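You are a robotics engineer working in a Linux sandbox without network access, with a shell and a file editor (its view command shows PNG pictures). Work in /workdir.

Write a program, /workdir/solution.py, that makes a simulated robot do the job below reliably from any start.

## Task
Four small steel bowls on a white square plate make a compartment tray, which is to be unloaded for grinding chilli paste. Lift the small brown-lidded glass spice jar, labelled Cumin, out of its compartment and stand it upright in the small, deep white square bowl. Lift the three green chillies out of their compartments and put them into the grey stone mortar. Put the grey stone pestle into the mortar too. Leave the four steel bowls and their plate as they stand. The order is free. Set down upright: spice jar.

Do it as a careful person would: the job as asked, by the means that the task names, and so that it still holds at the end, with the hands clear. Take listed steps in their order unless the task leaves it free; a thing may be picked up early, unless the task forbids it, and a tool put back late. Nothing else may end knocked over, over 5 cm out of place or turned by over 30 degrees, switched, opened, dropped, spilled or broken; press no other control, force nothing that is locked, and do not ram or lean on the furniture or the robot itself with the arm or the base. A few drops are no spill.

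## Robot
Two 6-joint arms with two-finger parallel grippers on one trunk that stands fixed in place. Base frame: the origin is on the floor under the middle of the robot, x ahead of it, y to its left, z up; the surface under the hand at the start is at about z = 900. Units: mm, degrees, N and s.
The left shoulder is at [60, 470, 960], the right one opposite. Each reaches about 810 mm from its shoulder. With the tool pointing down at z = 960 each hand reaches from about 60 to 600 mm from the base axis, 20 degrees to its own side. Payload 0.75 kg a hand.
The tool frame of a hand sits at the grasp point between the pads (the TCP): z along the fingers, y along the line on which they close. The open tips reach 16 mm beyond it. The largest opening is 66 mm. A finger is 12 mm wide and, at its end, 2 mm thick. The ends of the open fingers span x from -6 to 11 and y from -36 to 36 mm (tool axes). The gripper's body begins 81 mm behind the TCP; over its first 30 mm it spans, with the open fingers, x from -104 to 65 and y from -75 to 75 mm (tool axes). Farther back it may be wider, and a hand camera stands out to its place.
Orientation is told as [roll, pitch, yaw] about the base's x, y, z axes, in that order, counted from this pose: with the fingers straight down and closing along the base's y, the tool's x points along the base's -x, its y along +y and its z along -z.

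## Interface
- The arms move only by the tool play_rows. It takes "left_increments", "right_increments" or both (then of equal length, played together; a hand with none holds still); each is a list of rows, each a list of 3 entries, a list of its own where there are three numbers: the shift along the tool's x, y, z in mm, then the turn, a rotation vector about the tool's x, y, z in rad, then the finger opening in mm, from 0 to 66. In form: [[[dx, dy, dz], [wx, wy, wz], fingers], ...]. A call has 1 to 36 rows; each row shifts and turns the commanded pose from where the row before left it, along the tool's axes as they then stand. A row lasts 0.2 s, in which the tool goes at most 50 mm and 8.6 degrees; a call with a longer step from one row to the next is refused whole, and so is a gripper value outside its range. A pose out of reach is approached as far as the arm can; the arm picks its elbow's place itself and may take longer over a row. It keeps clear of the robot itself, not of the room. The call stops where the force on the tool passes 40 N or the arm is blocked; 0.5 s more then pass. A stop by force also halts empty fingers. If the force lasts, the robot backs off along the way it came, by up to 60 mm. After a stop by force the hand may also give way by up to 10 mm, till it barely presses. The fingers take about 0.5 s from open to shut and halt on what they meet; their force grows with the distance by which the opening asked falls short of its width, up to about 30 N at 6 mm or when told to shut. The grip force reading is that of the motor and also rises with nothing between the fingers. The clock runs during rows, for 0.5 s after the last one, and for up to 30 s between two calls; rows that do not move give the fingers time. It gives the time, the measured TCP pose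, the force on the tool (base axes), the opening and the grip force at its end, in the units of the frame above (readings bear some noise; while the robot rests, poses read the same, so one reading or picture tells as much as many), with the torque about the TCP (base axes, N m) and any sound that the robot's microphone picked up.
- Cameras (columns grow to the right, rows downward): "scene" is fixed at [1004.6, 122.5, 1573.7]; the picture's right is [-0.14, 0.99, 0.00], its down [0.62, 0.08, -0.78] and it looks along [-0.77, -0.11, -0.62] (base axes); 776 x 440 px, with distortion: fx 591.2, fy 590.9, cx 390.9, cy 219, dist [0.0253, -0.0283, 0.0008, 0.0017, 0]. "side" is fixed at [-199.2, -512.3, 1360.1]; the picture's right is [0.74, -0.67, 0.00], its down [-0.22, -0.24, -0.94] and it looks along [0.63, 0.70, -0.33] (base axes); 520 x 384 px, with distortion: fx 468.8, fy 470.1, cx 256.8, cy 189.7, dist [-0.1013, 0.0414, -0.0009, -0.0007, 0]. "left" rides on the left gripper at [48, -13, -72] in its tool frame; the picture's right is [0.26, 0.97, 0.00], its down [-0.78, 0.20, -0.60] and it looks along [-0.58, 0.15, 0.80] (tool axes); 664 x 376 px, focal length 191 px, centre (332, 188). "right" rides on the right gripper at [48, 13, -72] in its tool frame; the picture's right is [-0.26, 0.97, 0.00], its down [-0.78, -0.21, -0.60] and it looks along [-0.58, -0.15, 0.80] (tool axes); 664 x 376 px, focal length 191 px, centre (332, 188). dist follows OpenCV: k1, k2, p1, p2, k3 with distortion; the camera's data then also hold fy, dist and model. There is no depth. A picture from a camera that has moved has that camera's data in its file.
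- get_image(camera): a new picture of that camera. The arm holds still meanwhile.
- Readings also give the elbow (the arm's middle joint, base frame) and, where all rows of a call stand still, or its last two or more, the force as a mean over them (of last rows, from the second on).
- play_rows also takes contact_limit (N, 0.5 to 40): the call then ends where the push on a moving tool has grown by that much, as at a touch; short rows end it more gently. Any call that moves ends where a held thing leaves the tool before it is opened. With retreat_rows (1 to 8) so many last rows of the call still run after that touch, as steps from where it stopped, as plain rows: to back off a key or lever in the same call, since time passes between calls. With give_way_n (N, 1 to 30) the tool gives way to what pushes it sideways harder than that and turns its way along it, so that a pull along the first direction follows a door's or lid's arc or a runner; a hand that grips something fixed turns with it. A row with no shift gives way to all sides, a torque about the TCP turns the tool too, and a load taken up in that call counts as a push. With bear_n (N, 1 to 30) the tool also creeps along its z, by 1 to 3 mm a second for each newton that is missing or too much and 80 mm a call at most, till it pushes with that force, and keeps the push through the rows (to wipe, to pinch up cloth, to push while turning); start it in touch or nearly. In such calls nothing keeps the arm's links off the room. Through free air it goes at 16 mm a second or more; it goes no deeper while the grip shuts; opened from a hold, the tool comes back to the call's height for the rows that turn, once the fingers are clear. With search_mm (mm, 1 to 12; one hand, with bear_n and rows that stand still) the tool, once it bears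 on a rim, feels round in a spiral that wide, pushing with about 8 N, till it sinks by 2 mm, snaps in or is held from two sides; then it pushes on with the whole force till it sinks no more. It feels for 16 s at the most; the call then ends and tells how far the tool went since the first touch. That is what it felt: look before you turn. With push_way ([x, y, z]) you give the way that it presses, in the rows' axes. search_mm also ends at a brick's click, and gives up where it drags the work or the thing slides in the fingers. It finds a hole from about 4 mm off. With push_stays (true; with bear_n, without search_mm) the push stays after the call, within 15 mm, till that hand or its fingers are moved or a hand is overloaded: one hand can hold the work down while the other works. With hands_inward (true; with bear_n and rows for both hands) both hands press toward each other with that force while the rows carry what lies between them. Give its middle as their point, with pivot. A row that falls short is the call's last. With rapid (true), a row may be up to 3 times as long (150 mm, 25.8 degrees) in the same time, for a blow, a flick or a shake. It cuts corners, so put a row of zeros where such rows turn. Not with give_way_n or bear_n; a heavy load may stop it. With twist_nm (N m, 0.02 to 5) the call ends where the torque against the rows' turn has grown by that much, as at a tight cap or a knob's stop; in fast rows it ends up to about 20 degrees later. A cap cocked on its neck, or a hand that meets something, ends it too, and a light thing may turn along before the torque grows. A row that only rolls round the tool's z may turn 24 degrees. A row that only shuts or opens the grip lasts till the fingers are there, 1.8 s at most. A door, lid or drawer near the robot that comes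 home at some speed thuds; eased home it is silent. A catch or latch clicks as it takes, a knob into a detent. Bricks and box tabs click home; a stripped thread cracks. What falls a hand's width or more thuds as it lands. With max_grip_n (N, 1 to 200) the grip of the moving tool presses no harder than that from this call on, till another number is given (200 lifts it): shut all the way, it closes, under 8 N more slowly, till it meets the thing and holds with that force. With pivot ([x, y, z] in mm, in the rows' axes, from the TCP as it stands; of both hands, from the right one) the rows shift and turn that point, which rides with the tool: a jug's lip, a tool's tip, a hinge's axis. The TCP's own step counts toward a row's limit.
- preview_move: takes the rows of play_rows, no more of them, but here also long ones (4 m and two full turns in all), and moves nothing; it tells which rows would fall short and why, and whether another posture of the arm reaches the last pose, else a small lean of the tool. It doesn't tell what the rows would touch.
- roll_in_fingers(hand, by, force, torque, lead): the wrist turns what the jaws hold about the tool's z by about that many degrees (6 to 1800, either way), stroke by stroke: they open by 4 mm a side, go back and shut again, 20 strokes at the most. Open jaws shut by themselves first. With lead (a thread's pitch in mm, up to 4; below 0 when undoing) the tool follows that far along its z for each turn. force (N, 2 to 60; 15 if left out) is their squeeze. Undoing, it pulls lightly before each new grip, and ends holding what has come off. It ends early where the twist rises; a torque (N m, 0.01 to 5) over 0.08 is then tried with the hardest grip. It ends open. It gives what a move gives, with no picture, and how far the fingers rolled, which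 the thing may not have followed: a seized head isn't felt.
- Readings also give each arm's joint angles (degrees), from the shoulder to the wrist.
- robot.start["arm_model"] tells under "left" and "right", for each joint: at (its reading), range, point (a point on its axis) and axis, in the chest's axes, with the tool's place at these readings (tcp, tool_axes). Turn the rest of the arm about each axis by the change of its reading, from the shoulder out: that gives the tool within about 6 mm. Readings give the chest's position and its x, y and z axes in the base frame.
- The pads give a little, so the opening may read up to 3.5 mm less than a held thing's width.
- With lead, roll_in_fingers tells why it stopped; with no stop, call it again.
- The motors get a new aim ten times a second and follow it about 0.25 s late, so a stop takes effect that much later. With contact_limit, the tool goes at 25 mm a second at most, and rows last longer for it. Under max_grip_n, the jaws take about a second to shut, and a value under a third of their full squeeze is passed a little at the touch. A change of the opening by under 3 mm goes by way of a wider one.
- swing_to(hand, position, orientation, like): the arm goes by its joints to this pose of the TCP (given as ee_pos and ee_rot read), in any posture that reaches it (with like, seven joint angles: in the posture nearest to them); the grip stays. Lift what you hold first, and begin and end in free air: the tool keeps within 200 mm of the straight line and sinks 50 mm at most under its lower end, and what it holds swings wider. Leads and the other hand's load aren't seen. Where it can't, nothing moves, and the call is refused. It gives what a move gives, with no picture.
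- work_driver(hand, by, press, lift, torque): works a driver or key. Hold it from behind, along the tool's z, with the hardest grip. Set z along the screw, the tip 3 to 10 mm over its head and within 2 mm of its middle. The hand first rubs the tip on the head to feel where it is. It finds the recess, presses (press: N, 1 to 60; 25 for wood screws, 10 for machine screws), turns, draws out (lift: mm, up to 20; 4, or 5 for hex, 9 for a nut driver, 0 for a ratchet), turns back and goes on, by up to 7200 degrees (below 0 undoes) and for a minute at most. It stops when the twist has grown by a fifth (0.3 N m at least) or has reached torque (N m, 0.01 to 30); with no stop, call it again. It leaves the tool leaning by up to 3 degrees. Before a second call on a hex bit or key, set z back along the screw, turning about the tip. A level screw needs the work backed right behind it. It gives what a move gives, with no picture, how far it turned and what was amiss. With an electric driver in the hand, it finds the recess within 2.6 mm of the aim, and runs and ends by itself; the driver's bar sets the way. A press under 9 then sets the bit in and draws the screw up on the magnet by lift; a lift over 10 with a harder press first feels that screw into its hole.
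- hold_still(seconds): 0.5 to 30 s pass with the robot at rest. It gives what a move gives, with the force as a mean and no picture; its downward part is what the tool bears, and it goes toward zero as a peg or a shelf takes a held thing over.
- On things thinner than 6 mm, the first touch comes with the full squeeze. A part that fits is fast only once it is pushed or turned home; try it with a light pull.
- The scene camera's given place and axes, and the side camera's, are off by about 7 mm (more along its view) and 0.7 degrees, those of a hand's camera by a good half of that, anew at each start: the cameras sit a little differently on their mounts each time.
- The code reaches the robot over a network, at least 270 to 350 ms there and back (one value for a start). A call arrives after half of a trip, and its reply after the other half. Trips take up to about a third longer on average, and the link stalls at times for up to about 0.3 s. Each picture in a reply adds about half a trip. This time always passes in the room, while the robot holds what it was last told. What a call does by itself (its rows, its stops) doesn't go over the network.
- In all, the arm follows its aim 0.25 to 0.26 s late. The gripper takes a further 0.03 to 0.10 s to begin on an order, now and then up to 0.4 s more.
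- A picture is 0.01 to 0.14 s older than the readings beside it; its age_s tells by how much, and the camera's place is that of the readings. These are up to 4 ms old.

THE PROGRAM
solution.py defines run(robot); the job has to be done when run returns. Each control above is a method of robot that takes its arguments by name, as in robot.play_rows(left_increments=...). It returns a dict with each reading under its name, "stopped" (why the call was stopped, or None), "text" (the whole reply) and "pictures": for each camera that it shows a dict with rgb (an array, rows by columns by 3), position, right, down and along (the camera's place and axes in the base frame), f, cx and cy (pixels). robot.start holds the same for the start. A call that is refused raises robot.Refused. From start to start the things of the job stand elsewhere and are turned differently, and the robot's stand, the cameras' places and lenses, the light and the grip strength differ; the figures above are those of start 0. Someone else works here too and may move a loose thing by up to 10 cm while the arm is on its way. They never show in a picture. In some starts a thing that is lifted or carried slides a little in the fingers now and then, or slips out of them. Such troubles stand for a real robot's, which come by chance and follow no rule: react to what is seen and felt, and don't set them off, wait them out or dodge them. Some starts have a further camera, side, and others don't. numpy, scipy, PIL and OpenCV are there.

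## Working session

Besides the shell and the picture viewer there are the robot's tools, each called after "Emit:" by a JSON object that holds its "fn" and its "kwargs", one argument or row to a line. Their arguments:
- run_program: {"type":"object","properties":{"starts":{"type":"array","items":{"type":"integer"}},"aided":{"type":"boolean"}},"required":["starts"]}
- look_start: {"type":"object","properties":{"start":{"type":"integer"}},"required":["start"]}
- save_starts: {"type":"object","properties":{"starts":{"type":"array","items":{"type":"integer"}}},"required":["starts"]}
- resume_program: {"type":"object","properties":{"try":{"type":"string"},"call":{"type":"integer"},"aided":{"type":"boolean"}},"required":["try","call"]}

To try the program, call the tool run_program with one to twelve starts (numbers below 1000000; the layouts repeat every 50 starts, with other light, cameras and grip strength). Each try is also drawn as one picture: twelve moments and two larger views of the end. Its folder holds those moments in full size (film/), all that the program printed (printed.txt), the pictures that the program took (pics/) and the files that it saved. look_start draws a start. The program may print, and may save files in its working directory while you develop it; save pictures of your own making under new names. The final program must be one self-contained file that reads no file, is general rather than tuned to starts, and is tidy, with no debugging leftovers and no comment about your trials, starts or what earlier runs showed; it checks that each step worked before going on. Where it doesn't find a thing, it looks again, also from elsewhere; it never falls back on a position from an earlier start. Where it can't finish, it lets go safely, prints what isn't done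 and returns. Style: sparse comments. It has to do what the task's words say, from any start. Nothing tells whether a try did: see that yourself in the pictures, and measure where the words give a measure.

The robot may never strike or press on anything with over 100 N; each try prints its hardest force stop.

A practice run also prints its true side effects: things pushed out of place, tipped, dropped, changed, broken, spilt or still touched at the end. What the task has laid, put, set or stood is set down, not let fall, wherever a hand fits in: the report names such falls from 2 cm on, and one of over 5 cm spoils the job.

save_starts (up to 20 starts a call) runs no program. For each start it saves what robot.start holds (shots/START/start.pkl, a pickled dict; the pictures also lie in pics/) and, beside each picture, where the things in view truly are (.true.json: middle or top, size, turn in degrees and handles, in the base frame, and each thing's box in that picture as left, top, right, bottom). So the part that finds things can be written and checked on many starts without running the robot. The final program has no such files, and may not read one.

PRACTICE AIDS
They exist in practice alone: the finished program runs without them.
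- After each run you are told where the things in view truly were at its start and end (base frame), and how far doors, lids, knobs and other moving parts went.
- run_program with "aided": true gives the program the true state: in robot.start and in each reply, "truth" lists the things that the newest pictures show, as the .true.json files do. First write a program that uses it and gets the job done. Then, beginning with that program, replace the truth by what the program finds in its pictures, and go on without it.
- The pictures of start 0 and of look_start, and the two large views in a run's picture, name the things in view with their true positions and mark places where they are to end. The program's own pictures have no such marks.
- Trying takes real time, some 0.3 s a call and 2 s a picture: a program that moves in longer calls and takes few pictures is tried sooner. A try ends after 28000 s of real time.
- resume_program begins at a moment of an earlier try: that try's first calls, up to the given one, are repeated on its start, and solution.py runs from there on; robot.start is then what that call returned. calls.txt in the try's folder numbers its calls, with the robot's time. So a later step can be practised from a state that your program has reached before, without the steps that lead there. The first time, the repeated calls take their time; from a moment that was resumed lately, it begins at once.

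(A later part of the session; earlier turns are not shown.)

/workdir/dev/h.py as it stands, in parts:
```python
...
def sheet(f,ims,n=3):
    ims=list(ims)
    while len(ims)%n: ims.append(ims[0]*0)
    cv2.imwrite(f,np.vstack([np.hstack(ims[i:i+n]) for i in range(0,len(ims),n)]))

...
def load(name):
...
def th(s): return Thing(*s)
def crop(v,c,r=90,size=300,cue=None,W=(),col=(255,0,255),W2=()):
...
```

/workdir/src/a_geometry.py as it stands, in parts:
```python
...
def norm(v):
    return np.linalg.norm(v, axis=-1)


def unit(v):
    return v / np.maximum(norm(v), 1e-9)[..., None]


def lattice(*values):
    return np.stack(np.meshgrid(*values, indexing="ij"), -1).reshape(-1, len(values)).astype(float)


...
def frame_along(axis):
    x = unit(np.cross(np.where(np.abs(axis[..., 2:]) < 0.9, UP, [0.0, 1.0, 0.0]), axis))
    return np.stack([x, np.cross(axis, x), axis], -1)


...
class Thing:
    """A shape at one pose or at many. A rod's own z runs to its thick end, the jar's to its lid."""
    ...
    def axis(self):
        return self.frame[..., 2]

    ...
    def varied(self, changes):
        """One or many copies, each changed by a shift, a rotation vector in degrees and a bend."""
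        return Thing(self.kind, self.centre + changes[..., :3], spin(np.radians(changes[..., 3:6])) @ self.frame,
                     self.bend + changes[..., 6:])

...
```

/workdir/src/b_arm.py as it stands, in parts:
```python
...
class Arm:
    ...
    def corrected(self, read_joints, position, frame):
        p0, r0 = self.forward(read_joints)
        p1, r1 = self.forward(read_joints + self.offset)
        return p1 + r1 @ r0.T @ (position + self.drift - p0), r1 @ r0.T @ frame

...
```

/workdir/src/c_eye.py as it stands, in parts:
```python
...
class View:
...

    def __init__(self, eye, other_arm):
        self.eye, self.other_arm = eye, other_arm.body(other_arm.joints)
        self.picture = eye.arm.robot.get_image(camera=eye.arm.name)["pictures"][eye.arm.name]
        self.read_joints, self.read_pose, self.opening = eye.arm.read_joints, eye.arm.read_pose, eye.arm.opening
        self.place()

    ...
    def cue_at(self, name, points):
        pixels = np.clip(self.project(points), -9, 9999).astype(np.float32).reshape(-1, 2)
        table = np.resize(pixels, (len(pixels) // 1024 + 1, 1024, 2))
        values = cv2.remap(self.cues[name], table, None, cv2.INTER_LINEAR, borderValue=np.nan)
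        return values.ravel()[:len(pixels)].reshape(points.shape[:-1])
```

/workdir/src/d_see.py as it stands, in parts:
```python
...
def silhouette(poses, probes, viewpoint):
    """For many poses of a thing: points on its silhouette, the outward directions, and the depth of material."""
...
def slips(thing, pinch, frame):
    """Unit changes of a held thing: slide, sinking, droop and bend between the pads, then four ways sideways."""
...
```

```bash
cd /workdir && W=230 dev/L 039_start271 543 800 'move lift\|find bowl\|rim\|find jar\|find mortar\|find pestle' | head -40; grep -h "grip 0.0" runs/0[23]*/log.txt | awk '{for(i=1;i<=NF;i++) if($i=="->" && $(i+1)<5) print $(i+1)}' | tr '\n' ' '; grep -h "REPLY" runs/0[23]*/log.txt | grep -i "left the\|slip\|leav" | cut -c1-200 | head
```

```text
 543 find chilli v81/12 | 0.41 chilli(599,90,994) az-18 el-28 err[-22,14,23] y-159 t85 z917-1025 | 0.31 chilli(627,45,978) az-51 el-46 err[-7,0,11] y-132 t48 z917-1018 | 0.30 chilli(608,40,960) az-33 el-27 err[9,-14,2] y-34 t134 z
 543 STOCK doubt 4 loose ['pestle'] placed ['jar', 'chilli', 'chilli']
 608 find chilli v93/24 | 0.37 chilli(598,88,992) az-10 el-24 err[-23,12,21] y-159 t85 z917-1025 | 0.27 chilli(618,76,980) az35 el-3 err[-3,0,9] y-159 t85 z917-1025 | 0.26 chilli(722,19,926) az-43 el-43 err[88,-26,-41] y-132 t48 z
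 608 STOCK doubt 5 loose ['pestle'] placed ['jar', 'chilli', 'chilli']
 633 inspect v79 0.60 chilli(722,14,920) az-38 el-42 err[88,-31,-47] y-132 t48 z917-1018 0.89/1.0 0.92/1.0
 660 inside chilli | 0.75 chilli(623,81,974) az-154 el-45 err[2,5,3] y-159 t85 z917-1025 | 0.36 chilli(601,82,979) az-23 el-40 err[-20,6,8] y-159 t85 z917-1025 | 0.27 chilli(593,66,970) az20 el-37 err[-6,12,12] y-34 t134 z912-1004
 660 PICK chilli(722,14,920) az-38 el-42 err[88,-31,-47] y-132 t48 z917-1018 call 244 rss 484
 660 SETBACK no hand can take the chilli as it lies
 737 find chilli v111/12 | 0.41 chilli(593,94,1000) az-15 el-27 err[-28,18,29] y-159 t85 z917-1025 | 0.31 chilli(614,38,963) az156 el17 err[-20,-7,-4] y-132 t48 z917-1018 | 0.30 chilli(627,41,972) az-55 el-48 err[-7,-4,5] y-132 t4
 737 STOCK doubt 3 loose ['pestle'] placed ['jar', 'chilli', 'chilli']
 799 find chilli v123/24 | 0.37 chilli(602,87,990) az-11 el-25 err[-19,11,19] y-159 t85 z917-1025 | 0.26 chilli(722,20,926) az-46 el-43 err[88,-25,-41] y-132 t48 z917-1018 | 0.25 chilli(607,36,957) az138 el39 err[8,-18,-1] y-34 t1
 799 STOCK doubt 3 loose ['pestle'] placed ['jar', 'chilli', 'chilli']
3.2  458 REPLY stopped in row 4 (left hand): the held thing left the tool; the commanded pose is now the measured one [] 0.2 65.8 [458.4, 291.2, 1023.3] [408.8, -42.1, 1164.5]
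 123 REPLY stopped in row 7 (left hand): the held thing left the tool; the commanded pose is now the measured one [] 0.1 66.0 [450.0, -73.5, 1045.8] [362.1, -470.8, 1175.3]
 635 REPLY stopped in row 12 (left hand): the held thing left the tool; the commanded pose is now the measured one [('heard', 'thud')] 0.3 66.0 [410.9, 157.4, 1165.6] [384.7, -185.5, 1192.6]
 415 REPLY stopped in row 9 (left hand): the held thing left the tool; the commanded pose is now the measured one [] 0.0 65.6 [419.6, 227.2, 989.5] [435.6, -68.9, 1185.3]
 394 REPLY stopped in row 6 (left hand): the held thing left the tool; the commanded pose is now the measured one [] 0.1 66.1 [466.3, 296.0, 1052.1] [407.2, -46.9, 1166.4]
 498 REPLY stopped in row 10 (left hand): the held thing left the tool; the commanded pose is now the measured one [] 0.1 66.1 [351.0, 253.1, 1113.5] [404.3, -46.0, 1169.0]
```

```bash
cd /workdir && W=170 dev/L 039_start306 480 830 'move lift\|find bowl\|rim\|find jar\|find mortar\|move pick' | head -60
```

```text
 498 find chilli v81/12 | 0.43 chilli(530,94,979) az-109 el-44 err[12,-2,7] y-132 t47 z921-1024 | 0.39 chilli(499,109,984) az-138 el-43 err[1,9,15] y-136 t63 z913-1025 | 
 498 find pestle v81/12 | 0.32 pestle(340,-152,918) az-88 el-1 err[-93,-488,0] y165 t54 z890-947 | 0.31 
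 498 STOCK doubt 2 loose [] placed ['jar', 'chilli', 'chilli', 'chilli']
 562 find chilli v93/24 | 0.44 chilli(519,90,976) az-117 el-39 err[1,-6,4] y-132 t47 z921-1024 | 0.34 chilli(492,102,970) az-129 el-44 err[-6,2,1] y-136 t63 z913-1025 | 0
 562 find pestle v93/24 | 0.48 pestle(429,338,921) az167 el-2 err[-4,2,3] y165 t54 z890-947 | 0.30 
 562 STOCK doubt 1 loose ['pestle'] placed ['jar', 'chilli', 'chilli', 'chilli']
 606 inside chilli | 0.54 chilli(492,102,968) az-135 el-47 err[-6,2,-1] y-136 t63 z913-1025 | 0.51 chilli(524,88,975) az-116 el-40 err[6,-8,3] y-132 t47 z921-1024 | 0.22 
 606 PICK pestle(429,338,921) az167 el-2 err[-4,2,3] y165 t54 z890-947 call 243 rss 471
 606 plan left 0 -18 [-20. 13. 99. -0. 65. -7.] 0.5s
 627 inspect v99 0.69 pestle(431,338,926) az167 el1 err[-2,2,8] y165 t54 z890-947 0.78/1.0 0.84/1.0
 627 plan left -10 -18 [-20. 16. 95. 0. 71. -7.] 0.4s
 630 pick v100 0.79 pestle(431,338,922) az167 el3 err[-2,2,4] y165 t54 z890-947 0.71/1.0 0.86/1.0 0.92/0.8
 634 pick v101 0.77 pestle(431,339,921) az167 el3 err[-2,3,3] y165 t54 z890-947 0.86/1.0 0.92/0.8 0.75/0.8
 638 grip 0.0 -> 26.3 [451.2 334.4 920.8]
 641 check_load v102 0.35 pestle(427,340,988) az167 el6 err[-6,2,3] y165 t54 z956-1014 0.48/0.5
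 641 place [-44. 18. 106. 0. -24. -0.] [ 489.5 63.6 1017.2] pestle(487,66,994) az136 el-74
 649 aside v103 0.23 0.17/0.2 pestle(476,78,1103) az136 el-25 err[-16,12,7] y125 t86 z1018-1175
 649 place None
 649 SETBACK the left hand cannot bring the pestle into the mortar
 649 place None
 649 SETBACK the left hand cannot bring the pestle into the mortar
 649 place [-38. -3. 128. -1. 24. -9.] [369.7 228.8 920.9] pestle(351,240,927) az147 el21
 657 move lay_aside miss [0.5 0.4 1.5] g 26.3
 660 move lower miss [1.9 0.1 1.1] g 26.3
 660 lowered short 1 err [-6. 5. 8.] z [892.0, 948.0] call 262
 663 grip 40.3 -> 40.1 [373.4 229.5 921.5]
 669 RELEASED pestle err [-6. 5. 8.] z [892.0, 948.0] moved [ 0. -1. -2.] z [890.0, 947.0]
 672 grip 66.0 -> 66.0 [ 359.8 239. 1026.8]
 729 find chilli v116/12 | 0.43 chilli(529,93,978) az-112 el-42 err[11,-3,6] y-132 t47 z921-1024 | 0.39 chilli(499,109,984) az-138 el-43 err[1,9,15] y-136 t63 z913-1025 |
 729 find pestle v116/12 | 0.56 pestle(355,235,921) az150 el1 err[-4,1,3] y148 t54 z890-947 | 0.29 
 729 STOCK doubt 1 loose ['pestle'] placed ['jar', 'chilli', 'chilli', 'chilli']
 766 inside chilli | 0.51 chilli(524,88,975) az-116 el-40 err[6,-8,3] y-132 t47 z921-1024 | 0.41 chilli(497,108,982) az-139 el-42 err[-1,8,13] y-136 t63 z913-1025 | 0.26 
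 766 PICK pestle(355,235,921) az150 el1 err[-4,1,3] y148 t54 z890-947 call 306 rss 471
 766 plan left 0 -18 [-39. 14. 99. 0. 69. -9.] 0.5s
 784 inspect v122 0.71 pestle(357,234,921) az150 el3 err[-2,0,3] y148 t54 z890-947 0.85/1.0 0.82/1.0
 784 plan left -10 -18 [-39. 14. 99. 0. 69. -9.] 0.5s
 788 pick v123 0.75 pestle(354,236,923) az150 el3 err[-5,2,5] y148 t54 z890-947 0.81/1.0 0.79/1.0 0.87/0.8
 792 pick v124 0.76 pestle(354,236,923) az150 el4 err[-5,2,5] y148 t54 z890-947 0.78/1.0 0.87/0.8 0.79/0.8
 796 grip 0.0 -> 25.9 [372.1 226.5 923.5]
 799 check_load v125 0.41 pestle(352,237,991) az150 el3 err[-8,3,5] y148 t54 z957-1015 0.55/0.5
 799 place [-45. 19. 107. -0. -28. 5.] [ 482.9 54.3 1018.5] pestle(482,57,995) az110 el-79
 807 aside v126 0.22 0.08/0.2 pestle(467,73,1095) az132 el-27 err[-21,19,-9] y95 t91 z1026-1181
 807 place None
 807 SETBACK the left hand cannot bring the pestle into the mortar
 807 place None
 807 SETBACK the left hand cannot bring the pestle into the mortar
 807 place [-38. -1. 125. -1. 25. -9.] [380.6 222.9 920.9] pestle(351,240,923) az147 el23
 816 move lay_aside miss [-0.4 1.7 0.9] g 25.9
 818 move lower miss [ 0.6 -0.1 2.1] g 25.9
 818 lowered short 2 err [-19. 12. 6.] z [890.0, 947.0] call 325
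 823 grip 40.1 -> 39.8 [382.7 223.1 922.5]
 828 RELEASED pestle err [-19. 12. 6.] z [890.0, 947.0] moved [ 0. -2. -1.] z [890.0, 947.0]
```

```bash
cd /workdir/dev && cat m3.py; cat > t1.py <<'E'
from h import *
A,E,V,L=load('039_start306')
ims=[]
for e in L['events']:
    if e['name']=='aside' and e['thing'][0]=='pestle':
        t,o=th(e['thing']),th(e['out'])
        for i in e['views']:
            ims+= [crop(V[i],t.centre,130,330,None,[t],W2=[o]),crop(V[i],t.centre,130,330,'stone',[t],W2=[o])]
sheet('g1.png',ims[:8],4)
E
export OMP_NUM_THREADS=1 OPENBLAS_NUM_THREADS=1; python3 t1.py
```

```text
from m1 import *
R=[]
for n,t,o,v,s,u in cases(sys.argv[1:]):
    p,f=v.eye.arm.corrected(v.read_joints,*v.read_pose); r,sc=fit_between_pads(t,slips(t,p+f@PINCH['pestle'],f),[s,v])
    R.append((sc,norm(o.centre-u['centre']),norm(r.centre-u['centre'])))
R=np.array(R); print(np.round(np.sort(R[:,0])*100).astype(int)); print(np.sort(R[:,1])); print(np.sort(R[:,2]))
```

View /workdir/dev/g1.png

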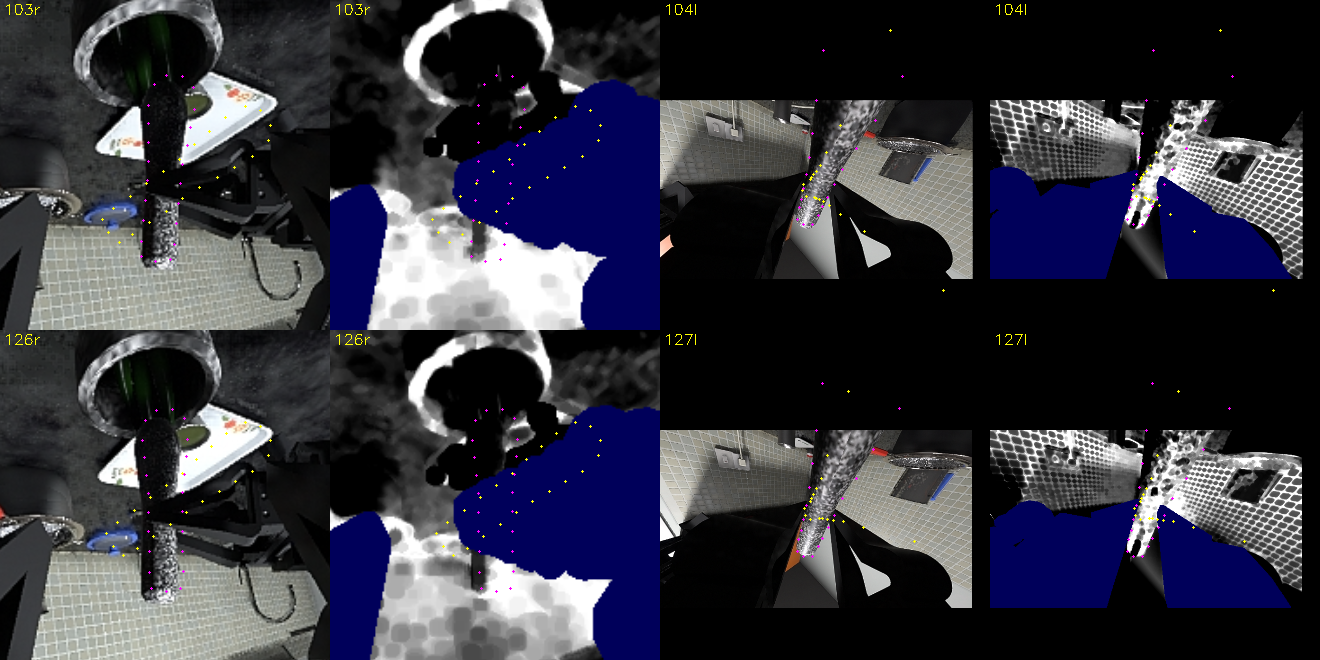

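```bash
cd /workdir/dev && cat m1.py; python3 - <<'E'
import pickle
L=pickle.load(open('/workdir/runs/039_start306/log.pkl','rb'))
for i in (103,104,126):
    print([t for t in L['views'][i]['truth'] if t['name']=='pestle'])
E
ls -d /workdir/runs/0[23]* | while read d; do [ -f $d/log.pkl ] && echo -n "$(basename $d) "; done; df -h /workdir | tail -1
```

```text
from h import *
np.set_printoptions(precision=0)
def true_axis(u):
    h=u['foot_top_z'][1]-u['foot_top_z'][0]
    es=np.arange(0,76,.5); e=es[np.abs(151*np.sin(np.radians(es))+42*np.cos(np.radians(es))-h).argmin()]
    return heading(u['yaw'],-e)
def cases(names):
  for n in names:
    A,E,V,L=load(n)
    for e in L['events']:
        if e['name']=='check_load' and e['thing'][0]=='pestle':
            v=V[e['views'][-1]]; s=V[v.id-1]
            if s.h==v.h or abs(s.clock-v.clock)>1: continue
            U=[u for u in v.truth+s.truth if u['name']=='pestle']
            if U: yield n,th(e['thing']),th(e['out']),v,s,U[0]
if __name__=='__main__':
  R=[]
  for n,t,o,v,s,u in cases(sys.argv[2:]):
    p,f=v.eye.arm.corrected(v.read_joints,*v.read_pose); pinch=p+f@PINCH['pestle']; W=slips(t,pinch,f)
    D=np.arange(-60,61,3); ch=lattice((-8,0,8),D); P=t.varied(ch@W[[0,2]])
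    ax=true_axis(u); d1=D[(P.axis[:len(D)]@ax).argmax()]; d2=D[norm(P.centre[len(D):2*len(D)]-u['centre']).argmin()]; d0=D[(P.axis[:len(D)]@o.axis).argmax()]
    ev=[np.array(evidence(P,w,k)).reshape(2,3,-1) for w,k in((v,3.),(s,5.))]
    R.append((n,v.id,d0,d1,d2,ev,(f.T@t.axis)))
  pickle.dump(R,open(sys.argv[1],'wb'))
[{'name': 'pestle', 'centre': [493.0, 67.0, 1096.0], 'size': [151.0, 39.0, 39.0], 'yaw': 125.0, 'tilt': 86, 'foot_top_z': [1018.0, 1175.0], 'handles': [[500.0, 63.0, 1125.0]]}]
[{'name': 'pestle', 'centre': [492.0, 66.0, 1096.0], 'size': [151.0, 39.0, 39.0], 'yaw': 125.0, 'tilt': 86, 'foot_top_z': [1018.0, 1175.0], 'handles': [[499.0, 62.0, 1125.0]]}]
[{'name': 'pestle', 'centre': [489.0, 56.0, 1104.0], 'size': [151.0, 39.0, 39.0], 'yaw': 95.0, 'tilt': 91, 'foot_top_z': [1026.0, 1182.0], 'handles': [[493.0, 51.0, 1133.0]]}]
022_start114 022_start115 022_start116 022_start117 022_start51 022_start60 025_start151 025_start160 025_start164 025_start165 025_start166 025_start167 027_start200 028_start200 028_start209 028_start210 028_start213 028_start216 028_start217 031_start250 031_start256 031_start258 031_start259 031_start260 031_start266 032_start252 032_start253 032_start255 032_start261 032_start268 035_start121 035_start21 035_start71 037_start171 037_start300 037_start309 037_start310 037_start316 037_start323 038_start221 038_start317 038_start359 038_start360 038_start366 038_start373 039_start271 039_start306 039_start318 039_start410 039_start416 039_start423 /dev/vda        252G   11G   71G  14% /
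```

```bash
cd /workdir/dev && cat > k0.py <<'E'
# collect held-pestle cases
from h import *
out=[]
for d in sorted(glob.glob('/workdir/runs/0[234]*/log.pkl')):
    n=d.split('/')[-2]
    try: A,E,V,L=load(n)
    except Exception as x: print(n,x); continue
    done=set()
    for e in L['events']:
        if e['name'] in('check_load','aside') and e['thing'][0]=='pestle':
            v=V[e['views'][-1]]
            if e['name']=='aside' and len(e['views'])==1: continue
            s=V[v.id-1]
            if s.h==v.h or abs(s.clock-v.clock)>1 or v.id in done or len(done)>=3: continue
            U=[u for u in v.truth+s.truth if u['name']=='pestle']
            if not U or not hasattr(s,'other_arm'): continue
            done.add(v.id)
            p,f=v.eye.arm.corrected(v.read_joints,*v.read_pose)
            def lite(w):
                w=copy(w); w.eye=copy(w.eye); w.eye.arm=None; w.truth=None; return w
            out.append((n,e['thing'],lite(s),lite(v),p,f,U[0]))
print(len(out)); pickle.dump(out,open('held.pkl','wb'))
R=[]
for n,t,s,v,p,f,u in out:
    t=th(t); ax=unit(np.subtract(u['centre'],u['handles'][0])); a,b=ax@f,t.axis@f
    R.append('%s:%d'%(n[1:3]+'_'+n[9:],(np.degrees(np.arcsin(a[2])-np.arcsin(b[2])))))
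print(*R)
E
export OMP_NUM_THREADS=1 OPENBLAS_NUM_THREADS=1; time python3 k0.py
```

```text
63
25_151:-1 25_151:5 25_160:12 25_160:2 25_164:-1 25_164:-11 25_165:-3 25_165:-4 25_165:-4 25_166:-5 25_167:-4 25_167:-5 27_200:-3 31_250:0 31_256:-5 31_256:-12 31_256:-12 31_258:-11 31_259:3 31_260:-7 31_266:-6 32_252:-4 32_252:-7 32_252:-4 32_253:-4 32_253:-8 32_253:-12 32_255:2 32_261:-6 32_261:-1 32_261:-3 32_268:16 35_121:-9 35_21:-9 35_71:-6 37_171:4 37_300:-3 37_309:15 37_310:-6 37_316:-5 37_323:0 37_323:0 37_323:-6 38_221:22 38_317:3 38_317:-7 38_317:0 38_359:-7 38_360:12 38_360:-5 38_360:-6 38_366:-13 38_366:-4 38_373:0 39_306:1 39_306:-2 39_306:-1 39_318:-3 39_318:-5 39_318:-7 39_410:5 39_416:0 39_423:0
real	0m7.103s
user	0m1.190s
sys	0m2.457s
```

```bash
cd /workdir && grep -n "PICK pestle" runs/038_start221/log.txt | head -2; awk '/PICK pestle/{f=1} f' runs/038_start221/log.txt | grep -v 'move \(release\|deliver\|pick\|lift\)\|find' | sed 's/  */ /g' | cut -c1-170 | head -24
```

```text
125: 363 PICK pestle(513,248,921) az-27 el1 err[3,-1,2] y-28 t0 z900-939 call 152 rss 400
 363 PICK pestle(513,248,921) az-27 el1 err[3,-1,2] y-28 t0 z900-939 call 152 rss 400
 363 plan left 8 -32 [-26. 22. 86. -0. 66. 2.] 0.5s
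 389 inspect v59 0.63 pestle(516,247,915) az-27 el2 err[6,-2,-4] y-28 t0 z900-939 0.79/1.0 0.74/0.9
 389 plan left 0 -32 [-26. 23. 85. -0. 65. 2.] 0.5s
 393 pick v60 0.70 pestle(513,249,918) az-27 el1 err[3,0,-1] y-28 t0 z900-939 0.77/1.0 0.72/0.9 0.79/1.0
 396 pick v61 0.71 pestle(512,249,921) az-27 el0 err[2,0,2] y-28 t0 z900-939 0.71/0.9 0.79/1.0 0.74/1.0
 400 grip 0.0 -> 26.6 [484.9 263.3 924.4]
 403 check_load v62 0.33 pestle(503,253,961) az-27 el-39 err[-2,1,4] y-27 t40 z894-1021 0.47/0.6
 403 place [-34. 35. 60. -1. 33. 161.] [ 616.7 85.9 1024.5] pestle(623,75,994) az-97 el-73
 413 check_load v64 0.18 pestle(614,82,1102) az-64 el-62 err[-15,7,-3] y-43 t130 z1033-1176 0.29/0.6
 413 place [-34. 35. 60. -1. 33. 161.] [ 616.7 85.9 1024.5] pestle(623,75,994) az-97 el-73
 421 move lower miss [ 2.1 -0.8 8.4] g 26.5
 421 lowered short 8 err [-35. 12. -15.] z [962.0, 1064.0] call 171
 425 grip 40.5 -> 40.6 [ 619.7 85.8 1028.2]
 430 RELEASED pestle err [-35. 12. -15.] z [962.0, 1064.0] moved [ 41. 11. -50.] z [889.0, 1038.0]
 485 STOCK doubt 5 loose [] placed ['jar', 'chilli', 'chilli', 'chilli', 'pestle']
 485 rim 33 [ 503. -125.] by [0. 0.] err [ 0. -2.]
 485 rim 33 [ 504. -220.] by [0. 0.] err [ 1. -3.]
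 485 rim 33 [ 600. -124.] by [0. 0.] err [ 3. -1.]
 485 rim 33 [ 600. -220.] by [0. 0.] err [ 3. -3.]
 501 FINAL spice jar [ 2. 5. 953.] t 0 [903.0, 1003.0]
 501 FINAL chilli [-27. -24. 979.] t 113 [918.0, 1040.0]
 501 FINAL chilli [ 3. 16. 964.] t 47 [912.0, 1016.0]
 501 FINAL chilli [ 4. -40. 984.] t 87 [922.0, 1046.0]
```

```bash
cd /workdir/dev && cat > k1.py <<'E'
from h import *
C=pickle.load(open('held.pkl','rb')); ims=[]; seen=set()
for n,t,s,v,p,f,u in C:
    if n in seen: continue
    seen.add(n); t=th(t); ax=unit(np.subtract(u['centre'],u['handles'][0])); T=Thing('pestle',u['centre'],frame_along(ax))
    im=crop(s,T.centre,105,165,None,[T]); cv2.putText(im,n[1:3]+'_'+n[9:],(60,14),0,.45,(0,255,255),1); ims.append(im); s.__dict__.pop('cues',0)
sheet('g1.png',ims,8)
E
export OMP_NUM_THREADS=1 OPENBLAS_NUM_THREADS=1; python3 k1.py
```

```text
(no output)
```

View /workdir/dev/g1.png

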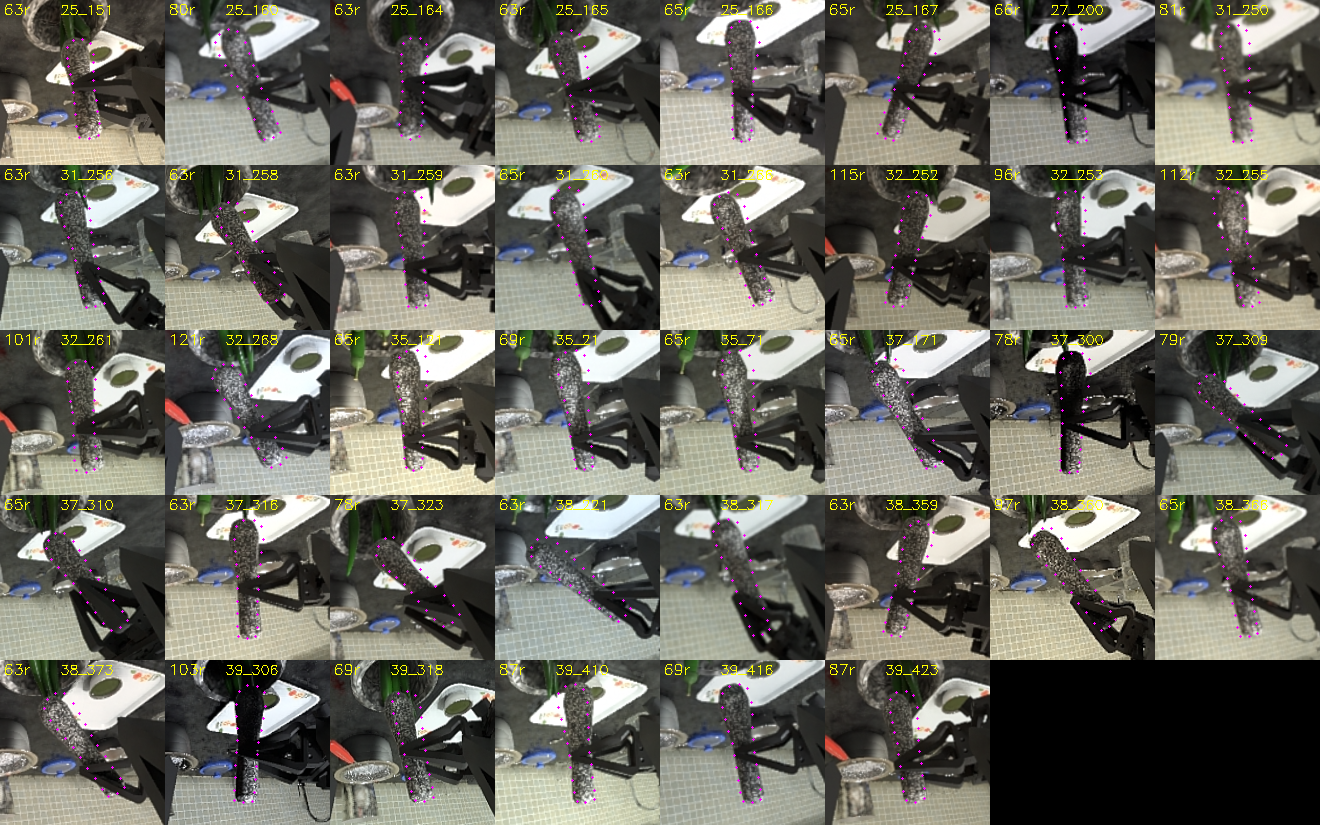

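```bash
cd /workdir/dev && cat > k2.py <<'E'
from h import *
C=pickle.load(open('held.pkl','rb')); R=[]
D=np.arange(-60,61,4); ch=lattice((-6,0,6),D)
PR=PROBES['pestle']['stone']
def feats(P,v,slack):
    c=v.cues
    rgb=v.picture['rgb'].astype(np.float32); g=rgb.mean(2)/np.float32(v.eye.white); m=np.isnan(c['light'])
    c['g']=np.where(m,np.nan,np.sqrt(cv2.medianBlur(g,5))).astype(np.float32)
    c['g2']=np.where(m,np.nan,np.log(cv2.medianBlur(g,5)+.06)).astype(np.float32)
    pts,out,dep=silhouette(P,PR,v.position); mg=slack+1.2*norm(pts-v.position)[...,None]/v.eye.focal
    io={k:(v.cue_at(k,pts-np.minimum(mg,dep)*out),v.cue_at(k,pts+mg*out)) for k in('stone','light','g','g2','white','steel')}
    F=[io['stone'][0]-io['stone'][1], io['light'][0]-io['light'][1]-io['light'][1]**2,
       np.tanh(6*abs(io['g'][0]-io['g'][1])), np.tanh(2*abs(io['g2'][0]-io['g2'][1])), np.tanh(6*abs(io['steel'][0]-io['steel'][1])),io['white'][0]+0*io['white'][1], 1+0*(io['g'][0]-io['g'][1])]
    return np.array([np.nansum(f,1)/f.shape[1] for f in F])
for n,t,s,v,p,f,u in C:
    t=th(t); ax=unit(np.subtract(u['centre'],u['handles'][0])); W=slips(t,p+f@PINCH['pestle'],f)
    P=t.varied(ch@W[[0,2]]); fine=np.arange(-60,61.); d=fine[(t.varied(fine[:,None]*W[2]).axis@ax).argmax()]
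    sign=np.sign((P.axis[len(D)//2+1]-t.axis)@f[:,2])
    R.append((n,d,sign,feats(P,s,4.),feats(P,v,4.),feats(P,v,2.))); s.__dict__.pop('cues'); v.__dict__.pop('cues')
pickle.dump((ch,R),open('heldf.pkl','wb'))
E
cat > k3.py <<'E'
import pickle,numpy as np
np.set_printoptions(suppress=True,linewidth=200,precision=2)
ch,R=pickle.load(open('heldf.pkl','rb'))
def test(name,fn,k=.002):
    e=np.array([ch[(fn(s,o,o2)-k*((ch/[8,24])**2).sum(1)).argmax(),1]-d for n,d,sg,s,o,o2 in R]); sg=np.array([r[2] for r in R])
    m=np.array([(lambda x:x[abs(ch[:,1]-d)<10].max()-x[abs(ch[:,1]-d)>20].max())(fn(s,o,o2)) for n,d,_,s,o,o2 in R])
    print('%-22s bias %.1f'%(name,np.median(e*sg)),'p50/80/90',np.percentile(abs(e),[50,80,90]),'worst',np.sort(abs(e))[-4:],'margin',np.sort(m)[:4],np.median(m).round(2))
test('prior',lambda s,o,o2:0*s[0])
test('now',lambda s,o,o2:s[:2].max(0)+o[:2].max(0))
test('side now',lambda s,o,o2:s[:2].max(0))
test('own now',lambda s,o,o2:o[:2].max(0))
for i in (2,3,4):
  for b in (.2,.35):
    test('side edge%d %.2f'%(i,b),lambda s,o,o2:s[i]-b*s[6])
    test(' -white',lambda s,o,o2:s[i]-b*s[6]-s[5])
    test(' +stone',lambda s,o,o2:s[i]-b*s[6]+s[0])
    test(' +stone both',lambda s,o,o2:s[i]-b*s[6]+s[0]+o[i]-b*o[6]+o[0])
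    test(' both',lambda s,o,o2:s[i]-b*s[6]+o[i]-b*o[6])
    test(' max3 both',lambda s,o,o2:np.max([s[i]-b*s[6],*s[:2]],0)+np.max([o[i]-b*o[6],*o[:2]],0))
E
export OMP_NUM_THREADS=1 OPENBLAS_NUM_THREADS=1; python3 k2.py && python3 k3.py
```

```text
prior                  bias 4.0 p50/80/90 [ 5.   8.6 12. ] worst [14. 16. 16. 22.] margin [-0.  0.  0.  0.] 0.0
now                    bias 6.0 p50/80/90 [ 8.  12.6 15. ] worst [49. 50. 50. 57.] margin [-0.23 -0.11 -0.08 -0.08] 0.19
side now               bias 8.0 p50/80/90 [ 8.  12.6 16.8] worst [37. 38. 38. 43.] margin [-0.1  -0.08 -0.06 -0.05] 0.12
own now                bias 0.0 p50/80/90 [ 8.  15.8 47.4] worst [50. 56. 57. 66.] margin [-0.14 -0.12 -0.07 -0.06] 0.06
side edge2 0.20        bias -9.0 p50/80/90 [10.  20.8 28.8] worst [45. 57. 68. 70.] margin [-0.11 -0.11 -0.1  -0.09] 0.03
 -white                bias 5.0 p50/80/90 [ 8.  10.6 17.8] worst [59. 61. 65. 68.] margin [-0.21 -0.18 -0.13 -0.12] 0.05
 +stone                bias 7.0 p50/80/90 [ 8. 11. 13.] worst [16. 17. 17. 18.] margin [-0.1  -0.08 -0.07 -0.02] 0.18
 +stone both           bias 6.0 p50/80/90 [ 7.  10.6 13. ] worst [16. 17. 62. 66.] margin [-0.21 -0.1  -0.08 -0.04] 0.32
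 both                  bias 4.0 p50/80/90 [ 9.  16.  37.8] worst [57. 59. 60. 66.] margin [-0.16 -0.15 -0.09 -0.06] 0.05
 max3 both             bias 5.0 p50/80/90 [ 7. 12. 17.] worst [44. 59. 60. 66.] margin [-0.15 -0.13 -0.09 -0.06] 0.08
side edge2 0.35        bias -9.0 p50/80/90 [11.  23.2 28.8] worst [45. 46. 57. 70.] margin [-0.1  -0.09 -0.09 -0.08] 0.02
 -white                bias 5.0 p50/80/90 [ 8.  12.  46.8] worst [59. 61. 65. 68.] margin [-0.19 -0.16 -0.15 -0.1 ] 0.04
 +stone                bias 6.0 p50/80/90 [ 8.  11.  13.8] worst [17. 17. 18. 37.] margin [-0.09 -0.07 -0.05 -0.03] 0.16
 +stone both           bias 6.0 p50/80/90 [ 7.  10.6 13. ] worst [16. 17. 49. 62.] margin [-0.19 -0.12 -0.05 -0.04] 0.32
 both                  bias 3.0 p50/80/90 [ 7.  13.  20.2] worst [29. 44. 58. 59.] margin [-0.08 -0.07 -0.05 -0.05] 0.06
 max3 both             bias 6.0 p50/80/90 [ 8.  11.6 13. ] worst [15. 17. 17. 32.] margin [-0.1  -0.02 -0.02 -0.01] 0.14
side edge3 0.20        bias -1.0 p50/80/90 [ 9.  17.  28.8] worst [59. 68. 70. 73.] margin [-0.1  -0.09 -0.09 -0.08] 0.03
 -white                bias 7.0 p50/80/90 [ 8.  11.6 52.4] worst [61. 64. 65. 68.] margin [-0.19 -0.17 -0.14 -0.12] 0.04
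 +stone                bias 7.0 p50/80/90 [ 8. 11. 13.] worst [16. 17. 17. 18.] margin [-0.09 -0.08 -0.06 -0.01] 0.18
 +stone both           bias 6.0 p50/80/90 [ 7.  10.6 13. ] worst [16. 17. 62. 66.] margin [-0.22 -0.12 -0.08 -0.03] 0.32
 both                  bias 6.0 p50/80/90 [ 8.  15.2 37.8] worst [59. 60. 66. 68.] margin [-0.15 -0.15 -0.1  -0.08] 0.05
 max3 both             bias 5.0 p50/80/90 [ 7.  11.6 16.8] worst [44. 59. 60. 66.] margin [-0.15 -0.14 -0.1  -0.07] 0.07
side edge3 0.35        bias -3.0 p50/80/90 [ 9.  18.6 28. ] worst [40. 45. 57. 70.] margin [-0.09 -0.08 -0.08 -0.07] 0.03
 -white                bias 6.0 p50/80/90 [ 9.  24.2 49.8] worst [57. 59. 60. 65.] margin [-0.17 -0.17 -0.16 -0.1 ] 0.03
 +stone                bias 7.0 p50/80/90 [ 8. 11. 13.] worst [16. 17. 17. 18.] margin [-0.08 -0.08 -0.05 -0.02] 0.17
 +stone both           bias 6.0 p50/80/90 [ 8. 11. 13.] worst [16. 17. 49. 62.] margin [-0.2  -0.14 -0.04 -0.03] 0.31
 both                  bias 5.0 p50/80/90 [ 7.  13.6 21. ] worst [44. 57. 58. 59.] margin [-0.09 -0.08 -0.06 -0.05] 0.05
 max3 both             bias 6.0 p50/80/90 [ 7.  11.6 13. ] worst [15. 17. 17. 58.] margin [-0.1  -0.01 -0.01 -0.  ] 0.14
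side edge4 0.20        bias -9.0 p50/80/90 [17.  38.4 54.8] worst [66. 68. 72. 73.] margin [-0.13 -0.12 -0.11 -0.11] -0.01
 -white                bias 9.0 p50/80/90 [10.  42.8 63.6] worst [65. 65. 66. 73.] margin [-0.19 -0.18 -0.16 -0.14] 0.01
 +stone                bias 6.0 p50/80/90 [ 8.  12.  16.8] worst [18. 22. 25. 40.] margin [-0.13 -0.12 -0.05 -0.05] 0.14
 +stone both           bias 5.0 p50/80/90 [ 6.  10.  12.8] worst [15. 16. 17. 66.] margin [-0.19 -0.15 -0.07 -0.02] 0.28
 both                  bias 8.0 p50/80/90 [ 9.  37.4 56.8] worst [60. 61. 65. 66.] margin [-0.25 -0.2  -0.15 -0.15] 0.02
 max3 both             bias 6.0 p50/80/90 [ 8.  17.  43.4] worst [60. 61. 65. 66.] margin [-0.21 -0.18 -0.14 -0.14] 0.05
side edge4 0.35        bias -13.0 p50/80/90 [18.  34.  54.8] worst [66. 68. 72. 73.] margin [-0.13 -0.12 -0.11 -0.11] -0.02
 -white                bias 9.0 p50/80/90 [11.  53.2 62.8] worst [65. 65. 66. 73.] margin [-0.17 -0.17 -0.15 -0.13] -0.01
 +stone                bias 6.0 p50/80/90 [ 9. 13. 17.] worst [33. 37. 40. 45.] margin [-0.11 -0.1  -0.07 -0.05] 0.13
 +stone both           bias 5.0 p50/80/90 [ 7. 10. 13.] worst [17. 49. 50. 66.] margin [-0.15 -0.06 -0.06 -0.04] 0.27
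 both                  bias 5.0 p50/80/90 [11.  26.6 51.2] worst [57. 57. 60. 66.] margin [-0.14 -0.13 -0.11 -0.11] 0.03
 max3 both             bias 6.0 p50/80/90 [ 8.  12.  13.8] worst [17. 40. 44. 66.] margin [-0.1  -0.06 -0.04 -0.04] 0.13
```

```bash
cd /workdir/dev && sed -i 's/^D=np.arange(-60,61,4); ch=lattice((-6,0,6),D)/D=np.arange(-60,61,4); ch=lattice((-6,0,6),(-8,-4,0,4,8),D)/; s/ch@W\[\[0,2\]\]/ch@W[:3]/' k2.py && cat > k3.py <<'E'
import pickle,numpy as np
np.set_printoptions(suppress=True,linewidth=200,precision=2)
ch,R=pickle.load(open('heldf.pkl','rb'))
def test(name,fn,k=.002,lo=-24):
    out=[]
    for off in (0,25,40):
        e=[]
        for n,d,sg,s,o,o2 in R:
            c=ch.copy(); c[:,2]=c[:,2]*sg+(off-d*sg if off else 0)
            e.append((ch[(fn(s,o,o2)-k*((c/[8,5,24])**2).sum(1)-9*(c[:,2]<lo)-9*(c[:,2]>60)).argmax(),2]-d)*sg)
        e=np.array(e); out+=['| b%d'%np.median(e),np.percentile(abs(e),[50,90]).astype(int),np.sort(abs(e))[-4:].astype(int)]
    print('%-18s'%name,*out)
test('now',lambda s,o,o2:s[:2].max(0)+o[:2].max(0))
test('now clip',lambda s,o,o2:s[:2].max(0).clip(0)+o[:2].max(0).clip(0))
for i in (2,):
  for b in (.1,.2,.3):
   for k in (.002,.008):
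    print(b,k)
    test(' +stone',lambda s,o,o2:s[i]-b*s[6]+s[0],k)
    test(' +ev',lambda s,o,o2:s[i]-b*s[6]+s[:2].max(0),k)
    test(' +ev, own ev',lambda s,o,o2:s[i]-b*s[6]+s[:2].max(0)+o[:2].max(0),k)
    test(' +ev both',lambda s,o,o2:s[i]-b*s[6]+s[:2].max(0)+o[i]-b*o[6]+o[:2].max(0),k)
E
export OMP_NUM_THREADS=1 OPENBLAS_NUM_THREADS=1; python3 k2.py && python3 k3.py
```

```text
now                | b6 [ 6 11] [12 13 19 21] | b6 [ 6 11] [13 19 21 45] | b6 [ 6 12] [45 50 50 53]
now clip           | b6 [ 6 11] [12 13 19 21] | b6 [ 6 11] [13 19 21 45] | b6 [ 6 12] [45 50 50 53]
0.1 0.002
 +stone            | b4 [ 5 10] [12 16 21 26] | b4 [ 5 10] [16 21 26 34] | b4 [ 5 10] [13 16 18 34]
 +ev               | b4 [ 5 10] [16 21 26 39] | b4 [ 5 10] [16 21 26 34] | b4 [ 5 10] [13 16 18 34]
 +ev, own ev       | b5 [5 9] [12 13 19 21] | b5 [5 9] [12 13 19 21] | b5 [5 9] [12 13 17 19]
 +ev both          | b5 [5 9] [17 19 21 66] | b5 [5 9] [12 17 19 21] | b5 [5 9] [12 12 17 19]
0.1 0.008
 +stone            | b4 [ 5 10] [12 16 21 26] | b4 [ 5 10] [16 21 26 34] | b4 [ 5 10] [12 13 16 34]
 +ev               | b4 [ 5 10] [16 21 26 39] | b4 [ 5 10] [16 21 26 34] | b4 [ 5 10] [12 13 16 34]
 +ev, own ev       | b5 [5 9] [12 13 19 21] | b5 [5 9] [12 13 19 21] | b5 [5 9] [12 13 17 19]
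 +ev both          | b5 [ 5 10] [17 19 21 66] | b5 [5 9] [12 12 17 19] | b5 [5 9] [12 17 19 53]
0.2 0.002
 +stone            | b4 [ 5 10] [12 16 21 26] | b4 [ 5 10] [16 21 26 34] | b4 [ 5 10] [13 16 18 34]
 +ev               | b4 [ 5 10] [16 21 26 39] | b4 [ 5 10] [16 21 26 34] | b4 [ 5 10] [13 16 18 34]
 +ev, own ev       | b5 [ 5 10] [12 13 19 21] | b5 [ 5 10] [12 13 19 21] | b5 [ 5 10] [12 13 17 19]
 +ev both          | b5 [5 9] [17 19 21 66] | b5 [5 9] [12 12 17 19] | b5 [5 9] [12 17 19 53]
0.2 0.008
 +stone            | b4 [ 5 10] [12 16 21 26] | b4 [ 5 10] [16 21 26 34] | b4 [ 5 10] [14 16 34 37]
 +ev               | b4 [ 5 10] [16 21 26 39] | b4 [ 5 10] [16 21 26 34] | b4 [ 5 10] [14 16 34 37]
 +ev, own ev       | b5 [ 5 10] [12 13 19 21] | b5 [ 5 10] [12 13 19 21] | b5 [5 9] [12 13 17 19]
 +ev both          | b5 [5 9] [12 17 19 66] | b5 [5 9] [12 12 17 19] | b5 [5 9] [12 17 19 53]
0.3 0.002
 +stone            | b4 [ 5 10] [12 16 21 26] | b4 [ 5 11] [21 26 34 37] | b4 [ 5 10] [16 18 34 37]
 +ev               | b4 [ 5 10] [16 21 26 39] | b4 [ 5 11] [21 26 34 37] | b4 [ 5 10] [16 18 34 37]
 +ev, own ev       | b5 [ 5 10] [12 13 19 21] | b5 [ 5 10] [12 13 19 21] | b5 [5 9] [12 12 13 19]
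 +ev both          | b5 [5 9] [12 12 17 19] | b5 [5 9] [12 17 19 49] | b5 [5 9] [12 17 19 53]
0.3 0.008
 +stone            | b4 [ 5 10] [12 16 18 21] | b4 [ 5 11] [18 21 34 37] | b4 [ 5 10] [14 16 34 37]
 +ev               | b4 [ 5 10] [16 18 21 39] | b4 [ 5 11] [18 21 34 37] | b4 [ 5 10] [14 16 34 37]
 +ev, own ev       | b5 [ 5 10] [12 13 19 21] | b5 [ 5 10] [12 13 19 21] | b5 [ 5 10] [13 17 19 53]
 +ev both          | b5 [5 9] [12 12 17 19] | b5 [5 9] [12 17 19 49] | b5 [5 9] [12 17 19 53]
```

```bash
cd /workdir/dev && cat > t1.py <<'E'
from h import *
ims=[]
for n in ('039_start318','039_start410','039_start416','039_start423'):
    A,E,V,L=load(n)
    for e in L['events']:
        if e['name']=='inside' and e['kind']=='pestle':
            m=th(e['thing']); vs=[V[i] for i in e['views'][:4]]
            U=[u for v in vs for u in v.truth if u['name']=='pestle']
            if U and norm((U[0]['centre']-m.centre)[:2])<60:
                u=U[0]; T=Thing('pestle',u['centre'],frame_along(unit(np.subtract(u['centre'],u['handles'][0]))))
                ims+=[crop(v,m.centre+80*UP,110,165,None) for v in vs]+[crop(v,m.centre+80*UP,110,165,'stone',[T]) for v in vs]; break
sheet('g1.png',ims,8)
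E
export OMP_NUM_THREADS=1 OPENBLAS_NUM_THREADS=1; python3 t1.py; cd ..; for s in 416 423; do awk '/RELEASED pestle/{f=1} f' runs/039_start$s/log.txt | grep -v 'move\|find [cbmj]\|rim\|FINAL' | sed 's/  */ /g' | cut -c1-150 | head -12; done
```

```text
 518 find pestle v82/12 | 0.25 pestle(497,-21,919) az-2 el2 err[-68,-146,-80] y-37 t93 z923-1075 | 0.22 
 518 STOCK doubt 6 loose [] placed ['jar', 'chilli', 'chilli', 'chilli', 'pestle']
 553 inside chilli | 0.52 chilli(560,84,974) az149 el-59 err[14,3,-6] y56 t108 z918-1041 | 0.48 chilli(543,86,973) az92 el-52 err[-3,5,-7] y56 t108 z9
 553 inside pestle | 0.18 pestle(580,116,985) az160 el-51 err[15,-9,-14] y-37 t93 z923-1075 | 0.13 pestle(586,143,1002) az-121 el-47 err[21,18,3] y-37
 603 find pestle v98/24 | 0.27 pestle(501,-21,918) az-177 el2 err[-64,-146,-81] y-37 t93 z923-1075 | 0.21 
 603 STOCK doubt 3 loose [] placed ['jar', 'chilli', 'chilli', 'chilli']
 628 inspect v100 0.35 pestle(503,-18,909) az-171 el9 err[-62,-143,-90] y-37 t93 z923-1075 0.35/1.0 0.47/1.0
 650 inside chilli | 0.57 chilli(547,76,975) az44 el-68 err[1,-5,-5] y56 t108 z918-1041 | 0.55 chilli(561,83,973) az153 el-64 err[-11,1,-11] y-35 t89 
 650 PICK pestle(503,-18,909) az-171 el9 err[-62,-143,-90] y-37 t93 z923-1075 call 267 rss 490
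 650 SETBACK no hand can take the pestle as it lies
 708 find pestle v116/12 | 0.24 pestle(459,-22,918) az-175 el-2 err[-106,-147,-81] y-37 t93 z923-1075 | 0.23 
 708 STOCK doubt 6 loose [] placed ['jar', 'chilli', 'chilli', 'chilli']
 610 find pestle v100/12 | 0.19 | 0.15 
 610 STOCK doubt 5 loose [] placed ['jar', 'chilli', 'chilli', 'chilli', 'pestle']
 645 inside chilli | 0.36 chilli(571,21,975) az-25 el-33 err[-2,1,10] y-151 t123 z916-1013 | 0.32 chilli(615,10,974) az-133 el-57 err[10,-5,-1] y-150 
 645 inside pestle | 0.15 pestle(604,12,992) az-144 el-28 err[37,26,-7] y-29 t93 z923-1075 | 0.14 pestle(601,-52,1001) az141 el-40 err[34,-38,2] y-29 
 697 find pestle v116/24 | 0.19 | 0.14 
 697 STOCK doubt 1 loose [] placed ['jar', 'chilli', 'chilli', 'chilli']
 720 inspect v118 0.12 pestle(601,-264,922) az98 el8 err[34,-250,-77] y-29 t93 z923-1075 -0.03/0.6 0.23/1.0
 720 SETBACK the pestle is not where it was seen
 730 inspect v97 0.23 pestle(606,-260,917) az-85 el-10 err[39,-246,-82] y-29 t93 z923-1075 0.54/1.0 0.47/1.0
 730 SETBACK the pestle is not where it was seen
 755 inside chilli | 0.34 chilli(609,15,979) az-149 el-49 err[4,0,4] y-150 t52 z921-1030 | 0.33 chilli(571,20,974) az-20 el-30 err[-2,0,9] y-151 t123 
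 755 inside pestle | 0.13 pestle(605,9,992) az-140 el-27 err[38,23,-7] y-29 t93 z923-1075
```

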